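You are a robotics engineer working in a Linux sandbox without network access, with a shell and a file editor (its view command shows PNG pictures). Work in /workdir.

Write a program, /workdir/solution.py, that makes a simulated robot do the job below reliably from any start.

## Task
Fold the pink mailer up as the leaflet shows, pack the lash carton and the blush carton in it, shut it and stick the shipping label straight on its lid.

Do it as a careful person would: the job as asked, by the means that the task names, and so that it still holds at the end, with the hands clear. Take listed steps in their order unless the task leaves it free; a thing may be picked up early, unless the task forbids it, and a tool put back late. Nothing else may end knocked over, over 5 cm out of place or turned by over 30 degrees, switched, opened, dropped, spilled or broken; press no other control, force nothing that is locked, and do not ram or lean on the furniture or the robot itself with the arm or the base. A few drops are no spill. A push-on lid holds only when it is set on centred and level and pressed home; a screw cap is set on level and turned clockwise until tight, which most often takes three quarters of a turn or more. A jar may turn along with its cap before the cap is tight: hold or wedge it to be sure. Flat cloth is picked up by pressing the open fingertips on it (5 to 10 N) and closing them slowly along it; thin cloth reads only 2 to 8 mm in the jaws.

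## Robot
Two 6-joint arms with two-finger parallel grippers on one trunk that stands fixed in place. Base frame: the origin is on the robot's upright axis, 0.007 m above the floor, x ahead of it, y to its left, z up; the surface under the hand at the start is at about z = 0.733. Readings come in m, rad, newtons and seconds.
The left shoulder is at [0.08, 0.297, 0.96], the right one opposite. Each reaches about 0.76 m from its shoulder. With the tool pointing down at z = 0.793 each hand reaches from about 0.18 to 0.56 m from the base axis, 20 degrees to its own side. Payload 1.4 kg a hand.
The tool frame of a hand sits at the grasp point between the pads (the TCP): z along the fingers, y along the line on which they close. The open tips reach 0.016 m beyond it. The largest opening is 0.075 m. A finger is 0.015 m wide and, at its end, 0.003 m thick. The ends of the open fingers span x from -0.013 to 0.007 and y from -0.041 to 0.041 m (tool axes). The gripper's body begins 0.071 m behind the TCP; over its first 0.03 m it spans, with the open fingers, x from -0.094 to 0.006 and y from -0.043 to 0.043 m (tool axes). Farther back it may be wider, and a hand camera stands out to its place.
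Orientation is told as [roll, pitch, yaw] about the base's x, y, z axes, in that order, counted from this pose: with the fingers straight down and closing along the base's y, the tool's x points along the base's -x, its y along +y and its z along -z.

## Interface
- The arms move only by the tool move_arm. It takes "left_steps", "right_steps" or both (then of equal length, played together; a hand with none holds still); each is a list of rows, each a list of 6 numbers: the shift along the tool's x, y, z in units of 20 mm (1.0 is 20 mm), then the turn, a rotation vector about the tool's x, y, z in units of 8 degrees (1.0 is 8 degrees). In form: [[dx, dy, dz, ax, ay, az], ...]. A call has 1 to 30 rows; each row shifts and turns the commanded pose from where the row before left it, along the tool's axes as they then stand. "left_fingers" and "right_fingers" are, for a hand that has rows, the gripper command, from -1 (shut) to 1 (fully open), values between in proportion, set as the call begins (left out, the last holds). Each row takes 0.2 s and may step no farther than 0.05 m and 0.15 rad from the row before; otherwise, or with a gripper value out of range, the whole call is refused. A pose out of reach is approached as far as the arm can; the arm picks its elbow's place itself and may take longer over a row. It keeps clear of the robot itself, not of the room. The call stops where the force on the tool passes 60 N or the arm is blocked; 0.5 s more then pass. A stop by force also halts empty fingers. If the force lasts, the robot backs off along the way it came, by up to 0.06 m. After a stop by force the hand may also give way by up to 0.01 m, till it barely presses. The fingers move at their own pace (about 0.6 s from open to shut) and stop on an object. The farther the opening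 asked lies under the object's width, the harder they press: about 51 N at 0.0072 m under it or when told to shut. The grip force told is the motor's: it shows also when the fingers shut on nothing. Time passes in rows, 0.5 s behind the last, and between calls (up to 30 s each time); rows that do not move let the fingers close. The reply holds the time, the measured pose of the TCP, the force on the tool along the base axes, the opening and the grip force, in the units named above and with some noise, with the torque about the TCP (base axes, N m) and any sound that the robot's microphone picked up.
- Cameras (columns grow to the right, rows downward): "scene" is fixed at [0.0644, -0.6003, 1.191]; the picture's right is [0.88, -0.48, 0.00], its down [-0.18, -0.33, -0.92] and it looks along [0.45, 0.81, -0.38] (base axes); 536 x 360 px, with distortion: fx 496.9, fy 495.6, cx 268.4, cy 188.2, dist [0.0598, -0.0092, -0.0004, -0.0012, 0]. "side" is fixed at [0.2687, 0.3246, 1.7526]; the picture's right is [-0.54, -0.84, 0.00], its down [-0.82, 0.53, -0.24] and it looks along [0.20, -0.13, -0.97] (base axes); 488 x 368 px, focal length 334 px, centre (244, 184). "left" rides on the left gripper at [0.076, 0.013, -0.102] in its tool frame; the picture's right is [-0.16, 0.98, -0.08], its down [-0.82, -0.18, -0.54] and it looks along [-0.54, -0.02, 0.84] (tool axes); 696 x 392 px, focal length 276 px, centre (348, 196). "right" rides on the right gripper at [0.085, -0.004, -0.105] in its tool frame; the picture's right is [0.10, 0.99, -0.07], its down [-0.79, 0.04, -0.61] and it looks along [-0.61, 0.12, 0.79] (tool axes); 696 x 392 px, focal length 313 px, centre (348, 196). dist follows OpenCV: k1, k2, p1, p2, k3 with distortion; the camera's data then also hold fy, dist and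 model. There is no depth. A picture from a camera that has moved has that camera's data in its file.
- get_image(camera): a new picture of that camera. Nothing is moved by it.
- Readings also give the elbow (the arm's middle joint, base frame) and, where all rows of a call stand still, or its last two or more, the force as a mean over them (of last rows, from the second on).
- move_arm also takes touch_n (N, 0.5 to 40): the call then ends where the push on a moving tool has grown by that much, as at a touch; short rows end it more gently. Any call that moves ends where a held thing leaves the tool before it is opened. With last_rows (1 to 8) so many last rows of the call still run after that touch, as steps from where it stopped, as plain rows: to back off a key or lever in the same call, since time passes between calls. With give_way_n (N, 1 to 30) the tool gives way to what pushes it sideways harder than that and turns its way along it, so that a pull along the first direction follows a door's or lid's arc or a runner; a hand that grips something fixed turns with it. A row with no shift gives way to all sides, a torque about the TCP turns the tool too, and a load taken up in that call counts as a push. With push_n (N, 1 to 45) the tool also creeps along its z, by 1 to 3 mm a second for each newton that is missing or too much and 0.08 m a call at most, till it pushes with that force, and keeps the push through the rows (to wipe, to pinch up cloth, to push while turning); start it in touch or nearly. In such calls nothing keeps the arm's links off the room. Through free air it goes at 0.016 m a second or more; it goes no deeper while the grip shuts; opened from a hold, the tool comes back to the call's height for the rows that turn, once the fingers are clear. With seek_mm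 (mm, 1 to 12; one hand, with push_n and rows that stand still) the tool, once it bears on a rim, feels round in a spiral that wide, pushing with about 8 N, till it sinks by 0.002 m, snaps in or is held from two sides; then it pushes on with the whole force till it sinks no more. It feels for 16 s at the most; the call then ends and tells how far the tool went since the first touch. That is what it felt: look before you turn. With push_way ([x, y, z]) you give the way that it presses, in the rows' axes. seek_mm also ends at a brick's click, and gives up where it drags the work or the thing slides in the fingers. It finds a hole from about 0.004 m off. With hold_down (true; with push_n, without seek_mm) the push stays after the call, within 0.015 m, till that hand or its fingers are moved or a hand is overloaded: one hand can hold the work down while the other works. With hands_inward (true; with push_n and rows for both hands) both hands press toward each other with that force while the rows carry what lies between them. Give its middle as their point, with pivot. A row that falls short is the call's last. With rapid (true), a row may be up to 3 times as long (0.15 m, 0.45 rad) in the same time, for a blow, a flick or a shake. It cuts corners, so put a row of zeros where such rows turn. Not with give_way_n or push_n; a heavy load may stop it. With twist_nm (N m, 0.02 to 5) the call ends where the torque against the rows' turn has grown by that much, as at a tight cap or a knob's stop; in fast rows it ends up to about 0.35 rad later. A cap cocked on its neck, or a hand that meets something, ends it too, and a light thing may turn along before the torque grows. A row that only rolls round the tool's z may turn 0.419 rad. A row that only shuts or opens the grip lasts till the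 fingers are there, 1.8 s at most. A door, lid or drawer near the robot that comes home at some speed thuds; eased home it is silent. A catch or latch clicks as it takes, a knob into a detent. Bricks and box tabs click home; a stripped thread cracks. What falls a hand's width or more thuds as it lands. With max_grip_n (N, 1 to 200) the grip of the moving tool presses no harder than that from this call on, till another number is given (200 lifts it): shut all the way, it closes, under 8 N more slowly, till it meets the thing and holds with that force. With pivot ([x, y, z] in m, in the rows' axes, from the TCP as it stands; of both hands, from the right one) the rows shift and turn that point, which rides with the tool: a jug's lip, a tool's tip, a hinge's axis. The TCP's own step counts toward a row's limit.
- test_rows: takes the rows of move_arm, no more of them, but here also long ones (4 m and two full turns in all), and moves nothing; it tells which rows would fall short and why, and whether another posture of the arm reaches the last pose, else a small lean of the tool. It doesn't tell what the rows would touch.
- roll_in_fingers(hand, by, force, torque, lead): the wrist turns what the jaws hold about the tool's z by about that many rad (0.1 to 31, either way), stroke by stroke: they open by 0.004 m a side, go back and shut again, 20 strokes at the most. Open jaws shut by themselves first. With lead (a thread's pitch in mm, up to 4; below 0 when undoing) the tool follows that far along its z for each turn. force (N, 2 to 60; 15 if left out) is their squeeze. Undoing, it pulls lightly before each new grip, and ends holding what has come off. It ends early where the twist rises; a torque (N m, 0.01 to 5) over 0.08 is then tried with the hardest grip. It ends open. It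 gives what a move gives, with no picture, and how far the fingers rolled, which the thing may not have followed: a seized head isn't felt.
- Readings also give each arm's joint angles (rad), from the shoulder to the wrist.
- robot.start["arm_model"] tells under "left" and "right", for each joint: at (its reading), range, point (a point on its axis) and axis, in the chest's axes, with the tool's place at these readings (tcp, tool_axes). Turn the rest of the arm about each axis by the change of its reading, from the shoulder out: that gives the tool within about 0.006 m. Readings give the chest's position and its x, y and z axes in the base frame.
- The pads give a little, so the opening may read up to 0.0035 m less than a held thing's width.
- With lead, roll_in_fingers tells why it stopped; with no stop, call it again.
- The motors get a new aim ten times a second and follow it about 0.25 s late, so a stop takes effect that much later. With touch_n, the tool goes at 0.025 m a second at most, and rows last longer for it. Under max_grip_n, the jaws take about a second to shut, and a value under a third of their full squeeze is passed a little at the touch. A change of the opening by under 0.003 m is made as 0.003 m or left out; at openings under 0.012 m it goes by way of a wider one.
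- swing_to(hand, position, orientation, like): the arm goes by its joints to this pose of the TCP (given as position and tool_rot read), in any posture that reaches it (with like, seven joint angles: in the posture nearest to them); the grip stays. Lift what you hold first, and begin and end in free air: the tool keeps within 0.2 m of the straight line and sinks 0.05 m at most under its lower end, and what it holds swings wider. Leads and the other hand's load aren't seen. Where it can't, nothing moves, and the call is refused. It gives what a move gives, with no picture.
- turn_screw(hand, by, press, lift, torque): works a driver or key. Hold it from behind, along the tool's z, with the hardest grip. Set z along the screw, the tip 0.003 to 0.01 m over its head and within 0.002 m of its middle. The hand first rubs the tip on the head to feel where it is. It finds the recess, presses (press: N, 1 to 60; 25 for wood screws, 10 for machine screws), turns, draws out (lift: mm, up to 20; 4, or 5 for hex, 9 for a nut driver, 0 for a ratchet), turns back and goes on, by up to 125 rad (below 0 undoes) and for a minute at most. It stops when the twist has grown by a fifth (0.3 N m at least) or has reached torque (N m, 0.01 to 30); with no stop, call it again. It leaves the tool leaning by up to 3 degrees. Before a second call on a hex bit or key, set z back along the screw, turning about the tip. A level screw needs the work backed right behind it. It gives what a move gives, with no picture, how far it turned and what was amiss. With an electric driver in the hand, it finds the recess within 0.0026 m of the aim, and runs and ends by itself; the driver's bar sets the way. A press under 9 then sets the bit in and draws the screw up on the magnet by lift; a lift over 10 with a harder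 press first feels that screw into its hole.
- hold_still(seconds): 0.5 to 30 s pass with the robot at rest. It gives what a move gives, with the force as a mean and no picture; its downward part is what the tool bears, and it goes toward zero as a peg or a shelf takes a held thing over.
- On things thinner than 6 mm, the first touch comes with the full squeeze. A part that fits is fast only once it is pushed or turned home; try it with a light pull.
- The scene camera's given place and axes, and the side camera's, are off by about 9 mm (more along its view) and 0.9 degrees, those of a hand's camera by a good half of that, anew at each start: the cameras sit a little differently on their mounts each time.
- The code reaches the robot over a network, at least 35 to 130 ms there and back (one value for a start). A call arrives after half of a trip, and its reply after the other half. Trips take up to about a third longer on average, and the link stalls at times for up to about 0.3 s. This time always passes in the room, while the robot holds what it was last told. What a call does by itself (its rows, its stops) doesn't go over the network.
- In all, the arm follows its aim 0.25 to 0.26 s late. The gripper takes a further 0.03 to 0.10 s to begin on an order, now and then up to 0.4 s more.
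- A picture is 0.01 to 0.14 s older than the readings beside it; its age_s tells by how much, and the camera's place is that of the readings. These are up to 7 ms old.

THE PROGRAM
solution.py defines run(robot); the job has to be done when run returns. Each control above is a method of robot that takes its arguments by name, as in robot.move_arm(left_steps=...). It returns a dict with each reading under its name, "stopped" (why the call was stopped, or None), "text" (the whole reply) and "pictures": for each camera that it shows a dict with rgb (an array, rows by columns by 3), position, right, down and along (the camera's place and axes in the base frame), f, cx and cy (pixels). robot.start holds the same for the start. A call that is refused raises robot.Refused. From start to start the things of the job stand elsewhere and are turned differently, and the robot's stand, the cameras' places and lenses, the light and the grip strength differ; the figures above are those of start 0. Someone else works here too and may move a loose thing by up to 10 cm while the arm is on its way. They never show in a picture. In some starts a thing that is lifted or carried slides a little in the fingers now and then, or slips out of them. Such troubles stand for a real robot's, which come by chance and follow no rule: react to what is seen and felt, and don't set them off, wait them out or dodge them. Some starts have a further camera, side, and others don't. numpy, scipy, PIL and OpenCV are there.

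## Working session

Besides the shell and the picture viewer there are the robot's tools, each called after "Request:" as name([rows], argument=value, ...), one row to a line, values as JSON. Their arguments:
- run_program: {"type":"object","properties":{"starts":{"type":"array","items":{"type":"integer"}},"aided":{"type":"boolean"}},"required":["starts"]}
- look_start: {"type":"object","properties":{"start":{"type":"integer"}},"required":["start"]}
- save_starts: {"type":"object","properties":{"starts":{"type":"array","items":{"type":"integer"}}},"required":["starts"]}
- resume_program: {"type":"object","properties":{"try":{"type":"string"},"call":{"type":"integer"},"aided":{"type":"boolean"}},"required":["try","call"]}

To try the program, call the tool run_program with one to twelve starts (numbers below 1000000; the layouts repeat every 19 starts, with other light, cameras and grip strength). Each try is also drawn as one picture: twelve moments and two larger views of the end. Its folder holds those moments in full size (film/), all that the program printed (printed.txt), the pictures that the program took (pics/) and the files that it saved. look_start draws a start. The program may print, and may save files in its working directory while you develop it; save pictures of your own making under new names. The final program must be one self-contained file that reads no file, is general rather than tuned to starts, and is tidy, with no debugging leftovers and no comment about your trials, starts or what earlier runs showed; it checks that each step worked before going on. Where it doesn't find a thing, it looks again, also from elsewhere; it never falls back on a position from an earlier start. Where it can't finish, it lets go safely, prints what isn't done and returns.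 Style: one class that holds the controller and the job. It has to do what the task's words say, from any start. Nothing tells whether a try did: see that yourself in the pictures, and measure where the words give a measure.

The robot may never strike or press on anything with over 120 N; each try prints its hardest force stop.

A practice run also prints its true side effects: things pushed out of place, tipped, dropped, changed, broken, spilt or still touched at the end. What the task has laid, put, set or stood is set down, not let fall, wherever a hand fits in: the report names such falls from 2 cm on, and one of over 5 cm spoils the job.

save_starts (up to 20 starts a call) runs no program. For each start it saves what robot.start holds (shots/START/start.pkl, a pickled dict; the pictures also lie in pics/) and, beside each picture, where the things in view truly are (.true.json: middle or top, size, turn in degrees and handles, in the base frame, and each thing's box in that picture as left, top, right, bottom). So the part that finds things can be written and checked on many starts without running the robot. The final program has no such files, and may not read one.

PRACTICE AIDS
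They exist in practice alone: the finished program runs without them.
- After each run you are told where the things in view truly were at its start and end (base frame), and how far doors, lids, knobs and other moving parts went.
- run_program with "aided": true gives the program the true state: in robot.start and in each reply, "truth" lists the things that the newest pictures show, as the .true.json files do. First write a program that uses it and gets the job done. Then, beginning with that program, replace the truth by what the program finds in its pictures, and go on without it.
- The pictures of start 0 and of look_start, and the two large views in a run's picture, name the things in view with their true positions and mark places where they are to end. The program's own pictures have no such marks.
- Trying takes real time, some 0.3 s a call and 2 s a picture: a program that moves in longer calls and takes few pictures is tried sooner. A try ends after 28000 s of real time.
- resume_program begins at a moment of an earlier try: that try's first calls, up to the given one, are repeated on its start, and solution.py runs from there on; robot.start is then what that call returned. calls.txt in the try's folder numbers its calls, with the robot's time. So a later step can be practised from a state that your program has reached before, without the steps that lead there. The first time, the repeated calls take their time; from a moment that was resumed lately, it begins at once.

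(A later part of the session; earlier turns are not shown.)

```bash
cd /workdir && cat src/e_fold.py
```

```text
    # ---------------------------------------------------------------- path points on the mailer

    def near(self, hand, place, along, camera=(0, -1, 0), push=(0, 0, 0), pad=(0, 0, 0), on=BASE, at=None):
        """A path point in the mailer's frame, given for the left hand and mirrored for the right.

        pad leads from place to the middle of the jaws; on is a panel's frame that carries it all along.
        """
        mirror = np.diag([SIDE[hand], 1, 1])
        flip = mirror @ on[:3, :3]
        rot = aimed(flip @ along, flip @ camera)
        shift = rot[:, 1] * np.sign(rot[:, 1] @ flip @ pad) * np.linalg.norm(pad)
        return spot(self.box, mirror @ carry(on, place) + shift, rot, mirror @ push, None if at is None else mirror @ at)

    def panel(self, name, **angles):
        """A panel's frame in the mailer's, with some creases at other angles; wing stands for the left wing."""
        return folded({**self.angles, **angles, "left wing": angles.get("wing", 0)})[name]

    def place_of(self, hand):
        """Where a hand's fingertips are in the mailer's frame, mirrored for the right hand."""
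        return carry(invert(self.box), self.tip(hand)[:3, 3]) * [SIDE[hand], 1, 1]

    def lag(self, hand):
        """How far a hand's fingertips are from their goal, along the base's axes."""
        return (self.tip(hand) - self.goal[hand][0])[:3, 3]

    def shifted(self, hand, by):
        """The path point, without a push, that lies by so much (mailer's axes, mirrored) from the hand's goal."""
        return pose(self.box[:3, :3] @ (np.array([SIDE[hand], 1, 1]) * by)) @ self.goal[hand][0], SLACK

    def rise(self, hand, height=110):
        """Path points that take the load off a hand and raise it clear of the walls."""
        return [self.shifted(hand, (0, 0, 0)), self.shifted(hand, (0, -10, max(0, height - self.place_of(hand)[2])))]

    def on_floor(self, y, z, press=0):
        return self.near("right", (0, y, z), slant(32, 2), slant(90, -192), (0, 0, -press))

    def hold_floor(self, y):
        """Presses the mailer's floor on the table with the right hand's shut fingers."""
        self.move(fingers={"right": 0}, speed=200, right=[self.on_floor(y, z) for z in (60, 10, 4)] + [self.on_floor(y, 4, 25)]); status(self, "hold", "right")

    def let_go(self, hand, back, width=30):
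        """Takes the load off a hand, opens it to width and draws it back."""
        if self.load[hand].any():
            self.move(**{hand: [self.shifted(hand, (0, 0, 0))]})
        self.move(fingers={hand: width}, **{hand: [self.shifted(hand, by) for by in ((0, 0, 0), (0, 0, 0), back)]})

    def grip(self, hand, force=200):
        """Shuts the jaws where they are; gives the width of what they hold."""
        for _ in range(3):
            self.move(fingers={hand: 0}, squeeze=force, **{hand: [self.goal[hand]] * (2 if force > 50 else 4)})
            if self.reading[hand + "_finger_force"] > 1.2:
                break
        return self.opening(hand)

    def grip_card(self, hand, name):
        require(1 < self.grip(hand) < 12, f"the {hand} hand missed the {name}")

    # ---------------------------------------------------------------- folding the tray

    def by_edge(self, hand, crease, y, pitch=0.0):
        """Gives a function for path points on arcs about the crease of a side panel that lies flat."""
        def arc(radius, angle, lean, inward=0, lift=0, pad=0, z=0):
            c, s = np.cos(angle * DEG), np.sin(angle * DEG)
            return self.near(hand, (crease - radius * c, y, z + radius * s), slant(lean, 0) + [0, pitch, 0], pad=(pad, 0, 0),
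                             push=(inward * c + lift * s, 0, lift * c - inward * s))
        return arc

    def prise(self, hand, arc, length, push, top=46):
        """Bends a flat side panel up by its cut edge, so that it stays ajar."""
        self.move(fingers={hand: 0}, speed=200, **{hand: [arc(length + 8, 0, 3, z=z) for z in (60, 8)]})
        path = [arc(length + 8, 0, 3, 0, -4)] * 2 + [arc(length + 4, 0, 3, 3, -4), arc(length, 0, 3, push + 0.5, -4), arc(length, 0, 3, push, -1)]
        path += [arc(length, a, 3 - 0.4 * a, push, 1.6 * min(1, a / 13)) for a in np.array([0, 0.1, 0.25, 0.5, 0.75, 1]) * top]
        self.move(speed=100, **{hand: path})
        status(self, "V", hand)
        self.move(fingers={hand: 0}, **{hand: [arc(length + 2, top - 6, -10), arc(length + 20, top - 16, 5)]})

    def pinch(self, hand, arc, length, depth=26):
        """Gets a finger under a panel that is ajar and pinches it."""
        self.move(fingers={hand: 30}, **{hand: [arc(length + 20, 16, 35, pad=15), arc(length + 12, 0, 48, pad=15, z=10)]})
        status(self, "before", hand)
        self.move(speed=60, **{hand: [arc(length - 10, 0, 48, 1, 0, 15, z=9)]})
        status(self, "in", hand)
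        self.move(speed=80, **{hand: [arc(length - 14, 28, 48, 2, 1, 15), arc(length - depth, 42, 48, 1, 1, 15)]})
        status(self, "under", hand)
        self.move(fingers={hand: 0}, squeeze=200, speed=40, **{hand: [arc(length - depth, 42, 48)]})
        status(self, "grip", hand)
        return self.opening(hand) > 1

    def on_front_wall(self, hand, angle, push=(0, 0, 0), back=0, lift=0, x=-45, lean=30, draw=1 / 3, at=None):
        """The path point at which a hand has the front wall between its jaws."""
        along = slant(90, 90 - lean)
        return self.near(hand, (x, -82.5, CARD / 2) - back * along, along, (-1, 0, 0), push,
                         on=pose((0, -lift * draw, lift)) @ folded({"front": angle})["front"], at=at)

    def on_wing(self, wall, lid=0, push=(0, 0, 0), depth=0, lift=0, tilt=0, dip=30, rake=11, gap=0, at=None):
        """The path point at which the left hand has the lid's wing between its jaws, the floor tilted about its front edge."""
        frame = pose((0, -56.5 - lift / 3, lift), turn(0, tilt * DEG)) @ pose((0, 56.5, 0))
        frame = frame @ folded({"back": wall - tilt, "lid": lid})["lid"]
        along = turn(1, rake * DEG) @ slant(90, -dip)
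        return self.near("left", (-96, 184, CARD / 2) + depth * along, along, (0, -1, 0), push, (0, 0, gap / 2), frame, at)

    def take_ear(self, wall, pitch):
        """Pinches a wall's left ear; gives a function for path points that swing the wall."""
        way = PANELS[wall][1][1]
        for push in (5.8, 7, 8, 7):
            self.prise("left", self.by_edge("left", -95, 82 * way), 52, push)
            if self.pinch("left", self.by_edge("left", -95, 90 * way, pitch), 52):
                break
            self.let_go("left", (-40, 0, 50))
            self.locate(["left"], {f"left {wall} ear": 0})
        else:
            raise RuntimeError(f"the {wall} wall's ear could not be pinched")
        grasp = invert(self.box) @ self.tip("left")

        def point(angle, push=(0, 0, 0), back=0):
            tip = folded({wall: angle})[wall] @ grasp @ pose((0, 0, -back))
            return spot(self.box, tip[:3, 3], tip[:3, :3], push)
        return point

    def bend_back_wall(self, target):
        """Bends the back wall up a little by its left ear, and draws the blank by that ear to a pose."""
        self.hold_floor(30)
        ear = self.take_ear("back", -0.2)
        self.move(left=[ear(15, (0, -0.5, 2)), ear(35, (0, -1, 1.5)), ear(58, (0, -1, 1)), ear(58, (0, 0, -3))]); status(self, 58, "left"); snap(self, "l")
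        self.move(left=[ear(30, (0, 0, -1))])
        self.move(speed=200, right=[self.on_floor(30, 4), self.on_floor(30, 60)]); status(self, "free", "left")
        self.box = target
        self.move(speed=120, left=[ear(30)], right=[self.on_floor(-36, 60)])
        trim = self.trim["left"]
        self.settle("left", within=3); status(self, "drawn", "left")
        self.hold_floor(-36)
        self.trim["left"] = trim
        self.move(fingers={"left": 26}, left=[ear(30, back=back) for back in (0, 0, 0, 50)]); status(self, "off", "left")

    def raise_front_wall(self):
        """Pulls the front wall up by its left ear and takes it over with the right hand."""
        if not self.load["right"].any():
            self.hold_floor(-36)
        ear = self.take_ear("front", 0.45)
        self.move(left=[ear(15, (0, 0.5, 2)), ear(32, (0, 1, 1.5)), ear(52, (0, 1, 1)), ear(52, (0, 0, -3))]); status(self, 50, "left")
        self.move(fingers={"right": 31}, speed=200, right=self.rise("right", 80) + [self.on_front_wall("right", 56, back=66)]); status(self, "over", "left")
        self.move(speed=60, right=[self.on_front_wall("right", 50, back=55), self.on_front_wall("right", 50)]); snap(self, "f")
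        self.grip_card("right", "front wall"); status(self, "pinch", "right")
        self.move(fingers={"left": 26}, left=[ear(50, back=back) for back in (0, 0, 0, 50)]); status(self, "off", "left")

    def take_front_wall(self, hand, point):
        """Pinches the front wall once it stands up; point gives the hand's path points for how far back it is."""
        self.move(fingers={hand: 42}, speed=200, **{hand: [self.aside(hand), point(back=66)]})
        self.move(**{hand: [point()]})
        self.grip_card(hand, "front wall"); status(self, "grip", hand)

    def crease_front_wall(self):
        """Bends the front wall well beyond upright with the right hand, so that it stays up."""
        wall = lambda angle, press=0: self.on_front_wall("right", angle, (0, 0, -press), at=(-30, -15, 0))
        self.move(right=[wall(70, 6)] + [wall(130, 6)] * 4, left=[self.shifted("left", (-30, 0, 20))]); status(self, "bent", "right"); snap(self, "r t")
        self.move(right=[wall(90, 2), wall(64)])

    def raise_back_wall(self):
        """Swings the blank up by a wing of its lid, pinches that wing and creases the back wall between both hands."""
        wall = lambda *a, **k: self.on_front_wall("right", *a, **k)
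        low = lambda x, y, z: self.near("left", (x, y, z), slant(53, 5), pad=(0, 0, 36))
        swing = [(46, 5, 8, 36, -4, 27, 24, 0), (50, 10, 22, 55, 10, 22, 6, 0), (54, 15, 37, 74, 22, 15, 6, 15), (56, 15, 48, 90, 30, 11, 6, 15)]
        self.box = self.box @ pose((0, -30, 0))
        way = [low(-190, 170, 70), low(-175, 185, 14), low(-96, 190, 14)]
        if self.angles["back"] > 38:
            way, swing = [self.on_wing(self.angles["back"], self.angles["lid"], depth=depth, dip=10, rake=22) for depth in (-70, 0)], []
        self.move(fingers={"left": 72}, speed=200, right=[wall(46)], left=[self.shifted("left", (-20, 0, 40))] + way[:-1]); status(self, "by", "left")
        self.move(speed=100, left=way[-1:]); status(self, "in", "left")
        for front, lift, tilt, angle, dip, rake, gap, away in swing:
            self.box, pull = self.box @ pose((0, away, 0)), 1.3 * slant(180 + angle, 90)
            self.move(fingers={"left": gap + 3}, left=[self.on_wing(angle, 0, pull, 0, lift, tilt, dip, rake, gap)],
                      right=[wall(front, 0.3 * pull, lift=lift)]); status(self, "swung", "left", "right")
        self.grip_card("left", "lid's wing"); status(self, "lid", "left", "right")
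        depth = self.place_of("left")[0] + 96 + self.place_of("right")[0] + 45

        def bend(*steps):
            paths = {"left": [], "right": []}
            for front, lift, tilt, angle, lid, pull, press in steps:
                push = np.array([0, -pull, -press])
                at = (-25, 20, 70 + lift + 1.5 * tilt) if lift else carry(folded({"back": angle})["back"], (-70, 112, 0))
                paths["left"].append(self.on_wing(angle, lid, push, depth, lift, tilt, at=at))
                paths["right"].append(wall(front, -push, lift=lift, at=at) if lift else wall(front, (0, pull, -3), at=(-70, -56.5, 0)))
            self.move(**paths); status(self, f"bend {steps[-1][3:]}", "left", "right"); snap(self, "l")

        bend((62, 25, 30, 96, 0, 4.5, 2.5), (66, 38, 10, 104, 0, 5.5, 3.5), (60, 48, -14, 126, -4, 10, 6))
        bend((60, 12, 0, 140, -14, 11, 7))
        bend((60, 0, 0, 142, -22, 8, 13), (62, 0, 0, 142, -42, 4, 18))
        bend((62, 0, 0, 148, -50, 2, 28))
        for _ in range(7):
            height = self.lag("left")[2]
            self.wait(7); status(self, "held", "left", "right")
            if height - 1.5 < self.lag("left")[2] < -10:
                break
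        bend((62, 0, 0, 135, -45, 0, 7), (62, 0, 0, 100, -26, 0.5, 0))
        self.move(fingers={"left": 40}, left=[self.on_wing(94, -24, depth=depth - out) for out in (0, 0, 60)]); status(self, "off", "left")

    def holding(self, hand, angle, press=0, lift=0, back=0):
        """The path point at which a hand holds the mailer by its front wall."""
        x, lean, short = (-32, 44, 24) if hand in self.rolled else (-40, 40, 6)
        tip, push = self.on_front_wall(hand, angle, (0, 0, -press), back + short, lift, x, lean, 0, (-25, -48, 0))
        return self.held @ invert(self.box) @ tip, push

    def upright(self):
        """The angle at which the front wall is held; leaning in, it would be in the way of the first inner wall."""
        return 89.5 if self.rolled else 86.5

    def hold_front_wall(self, hand, target=None):
        """Pinches the front wall, takes the mailer to a pose and presses it on the table with that wall upright."""
        angle, self.held = self.angles["front"], self.box
        self.take_front_wall(hand, partial(self.holding, hand, angle))
        if target is not None:
            up, self.box, self.held = self.holding(hand, angle - 5, lift=8), target, target
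            self.move(**{hand: [up] + [self.holding(hand, angle - 5, lift=8)] * 2})
            if np.linalg.norm(to_rotvec((invert(self.goal[hand][0]) @ self.tip(hand))[:3, :3])) > 0.07:
                self.move(speed=80, **{hand: [self.holding(hand, angle)]}); status(self, "twisted", hand)
                self.move(fingers={hand: 14}, **{hand: [self.holding(hand, angle)] * 2})
                self.grip_card(hand, "front wall")
        self.move(speed=80, **{hand: [self.holding(hand, angle, 2), self.holding(hand, self.upright(), HOLD)]}); status(self, "hold", hand)
        require(self.opening(hand) > 1, "the front wall slipped out of the jaws")
        self.angles["front"] = self.upright()

    def leave_front_wall(self, hand):
        self.let_go(hand, (-30, 0, 55), 34)
        self.move(speed=200, **{hand: [self.aside(hand)]})

    def fold_ear(self, hand, wall, berth):
        """Goes round an ear's end, by a berth in mm more than usual, and sweeps it in far enough to spring back square."""
        way, name = 1 if wall == "back" else -1, f"left {wall} ear"
        keys = ((self.angles[wall], 46, -10, -72), (88, 49, 50, -42), (88, 48, 84, -97), (85, 51, 87, -87)) if way > 0 else (
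            (self.angles[wall], 45, 50, -150), (86, 45, 35, -140), (84, 40, 18, -128), (80, 34, 5, -120))

        def point(angle, pull=0, gap=4, up=0, radius=39):
            tilt, lean, heading, camera = (np.interp(angle, (0, 55, 95, 140), values) for values in zip(*keys))
            frame = folded({wall: tilt, name: angle})[name]
            return self.near(hand, carry(frame, (-95 - radius, way * (76 + 7 * way), -gap)) + [0, 0, up], slant(lean, heading), slant(90, camera), frame[:3, :3] @ [pull / 4, 0, pull])

        start, gap = min(40, self.angles[f"{hand} {wall} ear"]), 19 + 5 * way + berth
        self.move(fingers={hand: 0}, speed=200, **{hand: [point(0, 0, 23 + 18 * way, 60, 90), point(min(0, start), 0, gap, 6, 72)]}); status(self, "round", hand)
        self.move(speed=100, **{hand: [point(start, 0, gap, 4)]}); status(self, "at", hand)
        self.move(speed=100, **{hand: [point(a, 0.6 + a / 50) for a in (15, 35, 55, 75, 95)]}); status(self, 90, hand)
        self.move(speed=100, **{hand: [point(120, 2.8)] + [point(150, 3.2)] * 3}); status(self, 140, hand); snap(self, "t")
        self.move(**{hand: [point(125, 1), point(100, up=8), point(75, up=14), point(60, gap=14, up=16)]}); status(self, "off", hand)
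        self.move(**{hand: [self.shifted(hand, (-70, 0, 30))]})

    def on_strip(self, hand, outer, ridge, radius, lean, pull=0, gap=0, z=-3, inward=0):
        frame = folded({"left outer": outer, "left top": ridge / 2, "left inner": ridge / 2})["left inner"]
        return self.near(hand, carry(frame, (-168 - radius, -12, z)), slant(lean, 0) + [0, 0.55, 0], push=frame[:3, :3] @ [0, 0, pull] + [inward, 0, 0], pad=(-gap / 2, 0, 0))

    def right_back_wall(self, hand):
        """Pulls the back wall upright by the ear that is folded in."""
        ear = carry(folded({"left back ear": self.angles[hand + " back ear"]})["left back ear"], (-128, 88, CARD / 2))

        def point(wall, back=0, *push):
            return self.near(hand, ear - back * along, along, (0, 0, 1), *push, on=self.panel("back", back=wall))

        along, wall = unit((0.1, -1, -0.6)), self.angles["back"]
        self.move(fingers={hand: 34}, speed=200, **{hand: [point(wall, back) for back in (60, 45, 0)]}); status(self, "astride", hand)
        self.grip(hand, 10)
        self.move(**{hand: [point(100, 0, (0, -0.7, -2))] * 3}); status(self, "pulled", hand)
        self.move(fingers={hand: 34}, **{hand: [point(96, back) for back in (0, 0, 60)]})

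    def lift_side(self, hand):
        """Takes a side's strip between the jaws while the other hand lifts the mailer, and bends it up at its foot."""
        def point(outer, ridge, lift=0, pull=0, gap=0, back=0):
            frame, along = folded({"left outer": outer, "left top": ridge / 2, "left inner": ridge / 2})["left inner"], unit((1, 0.6, 0))
            return self.near(hand, (-205, -12, CARD / 2) - back * along, along, push=frame[:3, :3] @ [-pull, 0, lift], pad=(0, 0, gap / 2), on=frame)
        low = lambda x, z: self.near(hand, (x, -12, z), slant(50, 0) + [0, 0.6, 0], pad=(0, 0, 33))
        other = OTHER[hand]
        lifted = partial(self.holding, other, 90 if self.rolled else 44, 0)
        self.move(fingers={hand: 66}, speed=200, **{hand: [low(-255, 80), low(-250, 10)]}); status(self, "by", hand)
        self.move(**{other: [lifted(42)]})
        self.move(**{other: [lifted(42 - np.clip(self.lag(other)[2], -12, 0))]}); status(self, "lifted", other); snap(self, "F")
        require(self.opening(other) > 1, "the front wall slipped out of the jaws")
        self.move(speed=100, **{hand: [low(-200, 10)]}); status(self, "at", hand)
        self.move(speed=80, **{other: [lifted(0), self.holding(other, self.upright(), HOLD)]})
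        self.move(fingers={hand: 0}, squeeze=200, **{hand: [point(10, 28, 1, 1, 50), point(16, 24, 2, 1, 20), point(22, 18, 3, 1)]}); status(self, "pinch", hand, other)
        self.move(**{hand: [point(a, r, 3.5, 1.5) for a, r in ((36, 10), (55, 5), (75, 3), (92, 3), (92, 3), (92, 3))]}); status(self, "up", hand, other); snap(self, "f")
        self.move(**{hand: [point(70, 0, 1), point(50, 0)]})
        self.move(fingers={hand: 30}, **{hand: [point(50, 0, back=back) for back in (0, 0, 45)]}); status(self, "off", hand, other)

    def roll_side(self, hand):
        """Stands a side's outer wall up and bends the strip over the ears, so that it ends between the open jaws."""
        point = partial(self.on_strip, hand)
        outer, ridge = self.angles[f"{hand} outer"], self.angles[f"{hand} top"] + self.angles[f"{hand} inner"]
        if ridge > 75:
            ridge, lean = max(100, ridge), lambda angle: 15 + 0.6 * (90 - angle)
            self.move(fingers={hand: 62}, **{hand: [point(outer, ridge, 38, lean(outer), 0, 62, z) for z in (-60, -20, -3)]}); status(self, "astride", hand)
            self.move(fingers={hand: 48}, speed=60, **{hand: [point(a, ridge, 38, lean(a), 1, 42, inward=(a - outer) / 10) for a in np.linspace(outer, 92, 6)]}); status(self, "up", hand)
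            return
        self.move(fingers={hand: 0}, **{hand: [point(outer, ridge, 85, 40, z=-22), point(outer, ridge, 33, 46, z=-18)]}); status(self, "under", hand)
        self.move(**{hand: [point(a, ridge + 4, 33, 46 - (a - 55) * 0.75, (a - 45) / 25) for a in (62, 76, 90)]}); status(self, "up", hand); snap(self, "f")
        self.move(fingers={hand: 64}, **{hand: [point(90, ridge + 12, 37, 18, 1.8, g) for g in (10, 37, 64)]}); status(self, "open", hand)
        self.move(**{hand: [point(90, max(a, ridge + 12), 42, 18, 4, 64) for a in (30, 55)]}); status(self, 55, hand)
        self.move(fingers={hand: 58}, **{hand: [point(90, a, 38, 8, 4, 58) for a in (80, 105)]}); status(self, 105, hand); snap(self, "f")

    def lock_side(self, hand, above=False):
        """Squeezes a side's inner wall against the outer one, rocking to lift its tabs over the floor.

        With the jaws just loose, the hand's palm then presses the tabs into their slots;
        canting the jaws wedges them off the slots' edges if they hang there.
        """
        def astride(z, gap, press, y=2, pitch=0.7, lean=0):
            return self.near(hand, (-100 + gap / 2, y, z), (lean, pitch, -1), push=(0, 0, -press), at=(-95, -30, 66) if press > 8 else None)

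        def palm(z, press, lean=0):
            return astride(z, 4, press, 24, 0.9, lean)

        if above:
            self.move(fingers={hand: 44}, **{hand: [astride(90, 24, 0, -25), astride(18, 24, 0, -2)]})
        else:
            for gap, z, press in ((48, 39, 5), (38, 26, 5), (29, 17, 1)):
                self.move(fingers={hand: gap}, squeeze=200, **{hand: [astride(z, gap, press, 12 - gap / 2, 0.8 - gap / 200)]}); status(self, gap, hand)
        require(self.lag(hand)[2] < 22, "the jaws did not get astride the side wall")
        rocking = [astride(18, 24 - 14 * share, -1, -2, 0.66, 0.13 * np.sin(np.pi * share)) for share in np.linspace(-0.2, 1.1, 14).clip(0, 1)]
        for squeeze in (24, 36, 200, 200):
            if self.opening(hand) > 9.6:
                self.move(fingers={hand: 0}, squeeze=squeeze, **{hand: rocking}); status(self, f"soft {squeeze}", hand)
        for press, cant in ((14, 0), (16, 0.2), (26, 0.24)):
            if self.clicked() or not 6 < self.opening(hand) < 13:
                break
            for width in (14.5, 10.5):
                self.move(fingers={hand: width}, squeeze=200, **{hand: [self.shifted(hand, (0, 0, 0))] * 2 + [palm(21, 0)]}); status(self, f"palm {width}", hand)
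            if cant:
                self.move(**{hand: [palm(19, 0, -cant)]}); status(self, "canted", hand)
            self.move(**{hand: [palm(17, press, min(0, lean)) for lean in np.arange(-cant, 0.03, 0.02)]}); status(self, f"pressed {press}", hand)
        self.let_go(hand, (0, -40, 85), 40)

    def press_ridge(self, hand):
        """Presses the tabs of a rolled side home."""
        point = lambda z, press=0: self.near(hand, (-89, -8, z), (0.08, 0.45, -1), (-1, 0, 0), (0, 0, -press))
        self.move(fingers={hand: 0}, speed=200, **{hand: [self.aside(hand), point(90), point(74)]})
        for press in (6, 15, 25):
            self.move(**{hand: [point(66, press)] * 2}); status(self, press, hand)
        self.move(speed=200, **{hand: [point(68), point(100), self.aside(hand)]}); status(self, "off")
```

```bash
cd /workdir && cat src/f_lid.py src/f_pack.py
```

```text
    # ---------------------------------------------------------------- the lid

    def aside(self, hand):
        """A path point beside the tray from which the hand can go in clear of the open lid."""
        return self.near(hand, (-180, -50, 120), slant(40, 0), (-1, -0.4, 0))

    def over_tray(self, hand):
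        """A path point from which the hand can come down on the open lid."""
        return self.near(hand, (-170, 10, 220), slant(35, 10), (-1, 0, 0))

    def turn_wing(self, hand):
        """Pinches a wing, pulls the lid upright by it and bends it so that it stays half way in."""
        def point(lid, angle, back=0, pull=0):
            along = turn(1, (11 - angle / 10) * DEG) @ slant(90, -35)
            return self.near(hand, (-108, 184, CARD / 2) - back * along, along, push=(0, -pull, 0), on=self.panel("left wing", lid=lid, wing=angle))

        lid, wing = self.angles["lid"], self.angles[hand + " wing"]
        self.move(fingers={hand: 44}, speed=200, **{hand: [self.aside(hand), point(lid, wing, 75), point(lid, wing)]}); status(self, "astride", hand); snap(self, "t")
        self.grip_card(hand, "lid's wing")
        if lid < -6:
            self.move(**{hand: [point(lid / 2, wing, 0, 2)] + [point(14, 20, 0, 3)] * 2}); status(self, "upright", hand)
        self.move(**{hand: [point(0, angle) for angle in (35, 60, 85, 102)]}); status(self, "turned", hand); snap(self, "t f")
        self.move(fingers={hand: 44}, **{hand: [point(0, 80), point(0, 60), point(0, 50, 70)]}); status(self, "off", hand)
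        self.angles["lid"] = 0

    def fold_wing(self, hand, jaws):
        """Pushes a wing on round with one finger and closes the jaws over it and the lid, so that it springs back to square."""
        def point(angle, push=0, gap=3, radius=39, width=66):
            frame = self.panel("left wing", lid=self.angles["lid"] + 2.5 * push * np.cos(angle * DEG), wing=angle)
            place = carry(frame, (-87.2 - radius, 172 + angle / 17, -gap))
            return self.near(hand, place, slant(42, 0), (1, 0, 0), push * frame[:3, 2], (0, width / 2, 0))

        half_round = self.near(hand, (-190, 20, 130), slant(45, 0))
        self.move(fingers={hand: 66}, speed=200, **{hand: [half_round, point(20, 0, 16, 80), point(40, 0, 8, 28)]}); status(self, "at", hand); snap(self, "t")
        self.move(speed=100, **{hand: [point(54, 0.5, 3, 29), point(70, 3, 3, 32), point(90, 3.3, 3, 34)]}); status(self, 90, hand); snap(self, "t")
        self.move(speed=100, **{hand: [point(115, 3.3, 3, 35), point(135, 3.3, 3, 37)]}); status(self, 135, hand); snap(self, "t f")
        self.move(fingers={hand: jaws}, squeeze=200, **{hand: [point(a, 0, 2, 38, w) for a, w in [(135, 50), (145, 26)] + [(165, 14)] * 3]}); status(self, 170, hand); snap(self, "t")
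        self.move(fingers={hand: 66}, **{hand: [point(165, 0, 2, 38, 14), point(150, 0, 2, 34, 36), point(120, 0, 2, 34), point(80, 0, 40, 34), half_round, self.aside(hand)]}); status(self, "off", hand)

    def fold_tuck(self, hand):
        def point(angle, lid, back=0):
            along = slant(90, -65)
            return self.near(hand, (-55, 258, CARD / 2) - back * along, along, (-1, 0, 0), on=self.panel("tuck", lid=lid, tuck=angle))
        lid = self.angles["lid"]
        self.move(fingers={hand: 36}, speed=200, **{hand: [self.over_tray(hand), self.near(hand, (-115, carry(self.panel("lid"), (0, 270, 0))[1], 215), slant(30, 0), (-1, 0, 0)), point(0, lid)]}); status(self, "at", hand)
        self.grip_card(hand, "tuck flap")
        self.move(**{hand: [point(a, -5) for a in (20, 45, 70, 92)]}); status(self, 90, hand)
        self.move(**{hand: [point(70, -3), point(45, 0)]}); status(self, 45, hand)
        self.move(fingers={hand: 36}, **{hand: [point(45, 0, back) for back in (0, 0, 50)]}); status(self, "off", hand)

    def on_lid(self, hand, lid, up=0, press=0):
        """The path point at which jaws that are 40 mm open ride astride the lid's front edge."""
        place = carry(self.panel("lid", lid=lid), (O('lx',-66), 229 - (O('fw',34) - 7) / np.sin(lid * DEG), 0)) + [0, -2 - O('fw',34) / 2, up]
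        return self.near(hand, place, slant(O('ll',52), 0), (-1, 0, 0), (0, -O('fy',0.4) * press * np.cos(lid * DEG), -press))

    def lower_lid(self):
        """Pushes the lid down with its tuck flap outside, so that it stays half shut."""
        def point(lid, up=0, press=0):
            place = carry(self.panel("tuck", lid=lid), (-10, 250, 0)) + [0, 20, up]
            return self.near("left", place, slant(35, 0), (-1, 0, 0), (0, 0, -press))

        lid = self.angles["lid"]
        self.move(fingers={"left": 40}, speed=200, left=[self.over_tray("left"), point(lid, 45)]); status(self, "over", "left")
        self.move(speed=100, left=[point(lid, 3)] + [point(angle, 0, 1.8) for angle in np.linspace(lid + 12, 80, 5)]); status(self, 80, "left")
        self.move(left=[point(50), point(45, 40)]); status(self, "off", "left")

    def tuck_in(self):
        """Bends the tuck flap in by its edge with the back of a left finger, which then serves as a shoehorn.

        The right hand backs the mailer first and then pushes the lid down.
        """
        def horn(y, z, pitch, push=(0, 0, 0)):
            return self.near("left", (O('hx',20), y, z), slant(pitch, 90) + [O('hl',0.6), 0, 0], (-1, 0, 0), push, (0, -30, 0))

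        def behind(x=-12, y=64.5, z=33, push=0):
            return self.near("right", (x, y, z), slant(58, 0), push=(0, -push, 0), at=(-25, y, 55))

        def bend(lid, tuck, pitch, force):
            edge = carry(self.panel("tuck", lid=lid, tuck=tuck), (0, 286, 0))
            push = force * unit([0, 56.5, 57] - edge)
            self.move(speed=60, left=[horn(edge[1] - 5.5, edge[2] - O('eo',18), pitch, push)], right=[behind(push=0.9 * push[1])]); status(self, f"bend {tuck} {force:.1f}", "left", "right"); snap(self, "L", 1.5)
            return -self.lag("left") @ self.box[:3, 1]

        lid, tuck, fork = self.angles["lid"], self.angles["tuck"], partial(self.on_lid, "right")
        _, y, z = carry(self.panel("tuck"), (0, 286, 0))
        self.move(fingers={"left": 60, "right": 46}, speed=200, left=[horn(y - 24, z + 25, 0)] * 2 + [horn(y - 22, z - O('eo',18), -8)],
                  right=[behind(-130, 74, 120), behind(-30, 74, 50), behind()])
        self.settle(*SIDE); status(self, "behind", *SIDE)
        force = 0
        for *step, more in ((lid, tuck + 12, -8, 1.2), (lid / 2 + 21, 78, -6, 0.8), (41, 98, -2, 0.5), (43, O('tk',112), 4, 0.3), (50, O('tk',112), 10, 0), (58, O('tk',112), 18, 0)):
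            force = np.clip(force + more + O('gain',0.08) * bend(*step, force + more), 0, 4.5)
        self.move(left=[horn(O('hy',-49), O('hz',46), O('hp',27))] * 2, right=[behind()]); status(self, "hooked", *SIDE); snap(self, "L", 1.5)
        self.move(fingers={"right": O('fw',34)}, speed=200, right=[behind(y=84), behind(-70, 80, 135), fork(50, 45)])
        self.settle("right", within=2); status(self, "above", *SIDE)
        self.move(speed=60, right=[fork(54, 3), fork(60, 0, 3)])
        for press in (6, 10, 14):
            self.move(speed=60, right=[fork(70, 0, press)] * 2)
            if self.place_of("right")[2] < carry(invert(self.box), fork(O('lin',63), 6)[0][:3, 3])[2]:
                break
        status(self, f"in{'abcd'[press // 4 - 1]}", *SIDE); snap(self, "L f", 1.2)
        self.move(speed=60, left=[horn(-55, 66, O('hp',27)), horn(-66, 105, O('hp',27))], right=[fork(72, 0, O("op",5))]); status(self, "out", *SIDE)
        self.move(speed=100, left=[self.shifted("left", (-60, -20, 20))], right=[fork(85, 0, 6)])
        self.move(fingers={"right": 50}, right=[fork(85), fork(85), fork(85, 40)]); status(self, "shut", *SIDE)

    def press_lid(self):
        """Presses the lid home and holds it there until its crease has set."""
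        point = partial(self.on_top, "right", -30, -22)
        self.move(fingers={"right": 0}, speed=100, right=[point(45), point(0), point(0, 14)])
        self.wait(7); status(self, "held", "right")
        height = self.place_of("right")[2]
        self.move(right=[point(0), point(70)]); status(self, "off", "right")
        require(abs(height - LID_TOP) < 10, "the lid did not go down")

    # ---------------------------------------------------------------- the cartons

    def on_carton(self, frame, grasp, up=0, press=0):
        """The path point for the left hand that has a carton in its jaws; grasp tells its lean and place along it."""
        return spot(frame, (grasp[1], 0, 8 + up), aimed(slant(grasp[0], 0), (-1, 0, 0)), (0, 0, -press))

    def choose_grasp(self, name):
        """The carton's frame, turned so that the fingers lean along its x, and the grasp that suits the arm best."""
        frame, size = self.cartons[name]
        other, other_size = self.cartons["blush" if name == "lash" else "lash"]

        def merit(option):
            turned, (lean, along), short = option
            fingers = np.c_[carry(turned, [(along, side * (size[1] / 2 + 15), 0) for side in (-1, 1)]), [8, 8]]
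            return (min(self.ease("left", *(self.on_carton(*option[:2], up) for up in (0, 40))),
                        15 + block_gap(fingers, other, np.r_[other_size / 2, 20])) - abs(lean - 18) / 2 - short)

        return max(((frame @ level_pose(0, 0, 0, yaw * DEG), (lean, 8 - short - 0.55 * (size[0] - size[1])), short)
                    for yaw in range(0, 360, 180 if name == "lash" else 90)
                    for lean in range(0, 49, 6) for short in (0, 16)), key=merit)[:2]

    def pick_carton(self, name, frame, grasp, above=50, play=24, lift=32):
        """Lifts a carton a little; gives the grasp as it came out, or None if the jaws don't hold it."""
        width = min(75, self.cartons[name][1][1] + play)
        self.move(fingers={"left": width}, speed=200, left=[self.on_carton(frame, grasp, up) for up in (above, 25)])
        self.settle("left", within=2); status(self, f"over {grasp}", "left")
        self.move(speed=80, left=[self.on_carton(frame, grasp)])
        self.grip_carton(name); status(self, "grip", "left")
        grasp = grasp[0], carry(invert(frame), self.tip("left")[:3, 3])[0]
        if self.holds(name):
            self.way_back["left"] = [self.on_carton(frame, grasp, up) for up in (80, 0)]
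            self.move(left=[self.on_carton(frame, grasp, lift)]); status(self, "up", "left")
        if self.holds(name):
            return grasp
        self.way_back.clear()
        self.move(fingers={"left": width}, left=[self.goal["left"]] * 3 + [self.on_carton(frame, grasp, above)])
        return None

    def grip_carton(self, name):
        """Narrows the jaws by a millimetre at a time until they press a carton lightly.

        The jaws make no step under 3 mm and squeeze hard on what they meet short of the opening asked.
        So they open by 5 mm and are twice asked to close by a little less than their least step.
        """
        for change in [self.cartons[name][1][1] + 8 - self.opening("left")] + [-2.35, 5, -2.35] * 12:
            self.move(fingers={"left": self.opening("left") + change}, squeeze=200, left=[self.goal["left"]] * 2)
            if self.reading["left_finger_force"] > 2.5:
                break
        dprint("     g", self.cartons[name][1][1].round(1), self.opening("left"), self.reading["left_finger_force"])

    def holds(self, name):
        return self.reading["left_finger_force"] > 0.8 and self.opening("left") < self.cartons[name][1][1] + 7

    def set_carton_down(self, name, frame, grasp, way):
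        """Carries the held carton along path points and sets it down at a frame; tells whether it stayed in the jaws."""
        for point in way:
            self.move(left=[point])
            if not self.holds(name):
                self.cartons[name] = (pose((*self.tip("left")[:2, 3], self.table)), self.cartons[name][1])
                self.way_back.clear()
                return False
        self.move(speed=40, left=[self.on_carton(frame, grasp, 11)])
        self.settle("left", within=2)
        self.move(speed=40, left=[self.on_carton(frame, grasp, 0, 1)]); status(self, "down", "left")
        self.way_back.clear()
        self.cartons[name] = (frame, self.cartons[name][1])
        self.move(fingers={"left": self.opening("left") + 10}, left=[self.on_carton(frame, grasp, up) for up in (0, 0, 0, 85)])
        return True

    def park_carton(self, name, grasp):
        """Sets the held carton down where it is out of the way and easy to take again."""
        size, here = self.cartons[name][1], self.tip("left")[:3, 3]

        def merit(frame):
            points = self.on_carton(frame, grasp), self.on_carton(frame, (18, grasp[1]))
            return min(self.room_for(name, frame, size), self.ease("left", *points)) - np.linalg.norm(frame[:3, 3] - here) / 100

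        frame = max((level_pose(x, y, self.table, np.arctan2(y - 300, x - 60))
                     for x in range(280, 620, 20) for y in range(240, 620, 20)), key=merit)
        return self.set_carton_down(name, frame, grasp, [self.on_carton(frame, grasp, 32)])

    def clear_room(self):
        """Moves the cartons that lie where the blank is going to be."""
        for _ in range(5):
            name = min(CARTONS, key=lambda key: self.room_for(key, *self.cartons[key]))
            if self.room_for(name, *self.cartons[name]) > -12:
                break
            self.find_carton(name)
            grasp = self.pick_carton(name, *self.choose_grasp(name))
            if grasp:
                self.park_carton(name, grasp)

    def slot(self, name):
        """A carton's frame in the tray: the two lie end to end across its middle, clear of the lid's wings and tuck flap."""
        x = self.cartons["blush"][1][0] / 2 + 4.5 if name == "lash" else 3.5 - self.cartons["lash"][1][0] / 2
        return self.box @ pose((x, 2, CARD))

    def in_tray(self, frame):
        return (np.abs(carry(invert(self.box), frame[:3, 3])[:2]) < (85, 50)).all()

    def bring_carton(self, name):
        """Takes a carton from the table to its slot, or first to where it can be taken more steeply."""
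        if self.in_tray(self.find_carton(name)[0]):
            return
        grasp = self.pick_carton(name, *self.choose_grasp(name))
        if grasp and grasp[0] > 24:
            self.park_carton(name, grasp)
        elif grasp:
            way = [self.on_carton(self.box @ pose((x, -10, CARD)), grasp, up) for x, up in ((-220, 40), (-170, 78))]
            way += [self.on_carton(self.slot(name) @ pose((-7, 0, 0)), grasp, up) for up in (78, 11)]
            self.set_carton_down(name, self.slot(name), grasp, way)

    def shift_carton(self, name):
        """Takes a carton that lies askew in the tray to its slot."""
        frame, size = self.cartons[name]
        yaw = yaw_of(self.box) + wrap(yaw_of(frame) - yaw_of(self.box), np.pi if name == "lash" else np.pi / 2)
        grasp = self.pick_carton(name, level_pose(*frame[:3, 3], yaw), (18, 8 - 0.55 * (size[0] - size[1])), 75, 16, 6)
        if grasp:
            self.set_carton_down(name, self.slot(name), grasp, [])

    def jut(self, name):
        """How far a carton reaches into the way of a wing, the tuck flap or the other carton."""
        frame, size = self.cartons[name]
        play = max(4, 78 - sum(length for _, (length, _) in self.cartons.values()) / 2)
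        x, y, _ = carry(invert(self.slot(name)) @ frame, np.c_[size * list(product((-0.5, 0.5), repeat=2)), np.zeros(4)]).T
        return max(np.abs(x + 1).max() - size[0] / 2 - play, np.abs(y - 6).max() - 48)

    def look_into_tray(self):
        """Notes where the tray and the cartons in it are."""
        self.move(speed=200, left=[self.shifted("left", (0, 0, max(0, 95 - self.place_of("left")[2])))])
        view, = self.look_from(left=self.near("left", (-42, -54, 132), (0, 0, -1), (-1, -1, 0)))
        before = self.box
        if self.fit_mailer([self.evidence(view)], []) > 0.08 or np.linalg.norm((self.box - before)[:2, 3]) > 25:
            self.box = before
            raise RuntimeError("the tray is not where it was")
        self.move(speed=220, left=[self.aside("left")])
        for name in CARTONS:
            frame = self.carton_in_tray(view, name)
            if frame is not None:
                self.cartons[name] = (frame, self.cartons[name][1]); dprint(name, carry(invert(self.box), frame[:3, 3]), round(wrap(yaw_of(frame) - yaw_of(self.box), np.pi / 2) / DEG), self.cartons[name][1], self.jut(name).round(1))
            elif self.in_tray(self.cartons[name][0]):
                self.find_carton(name)
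        cartons(self)
```

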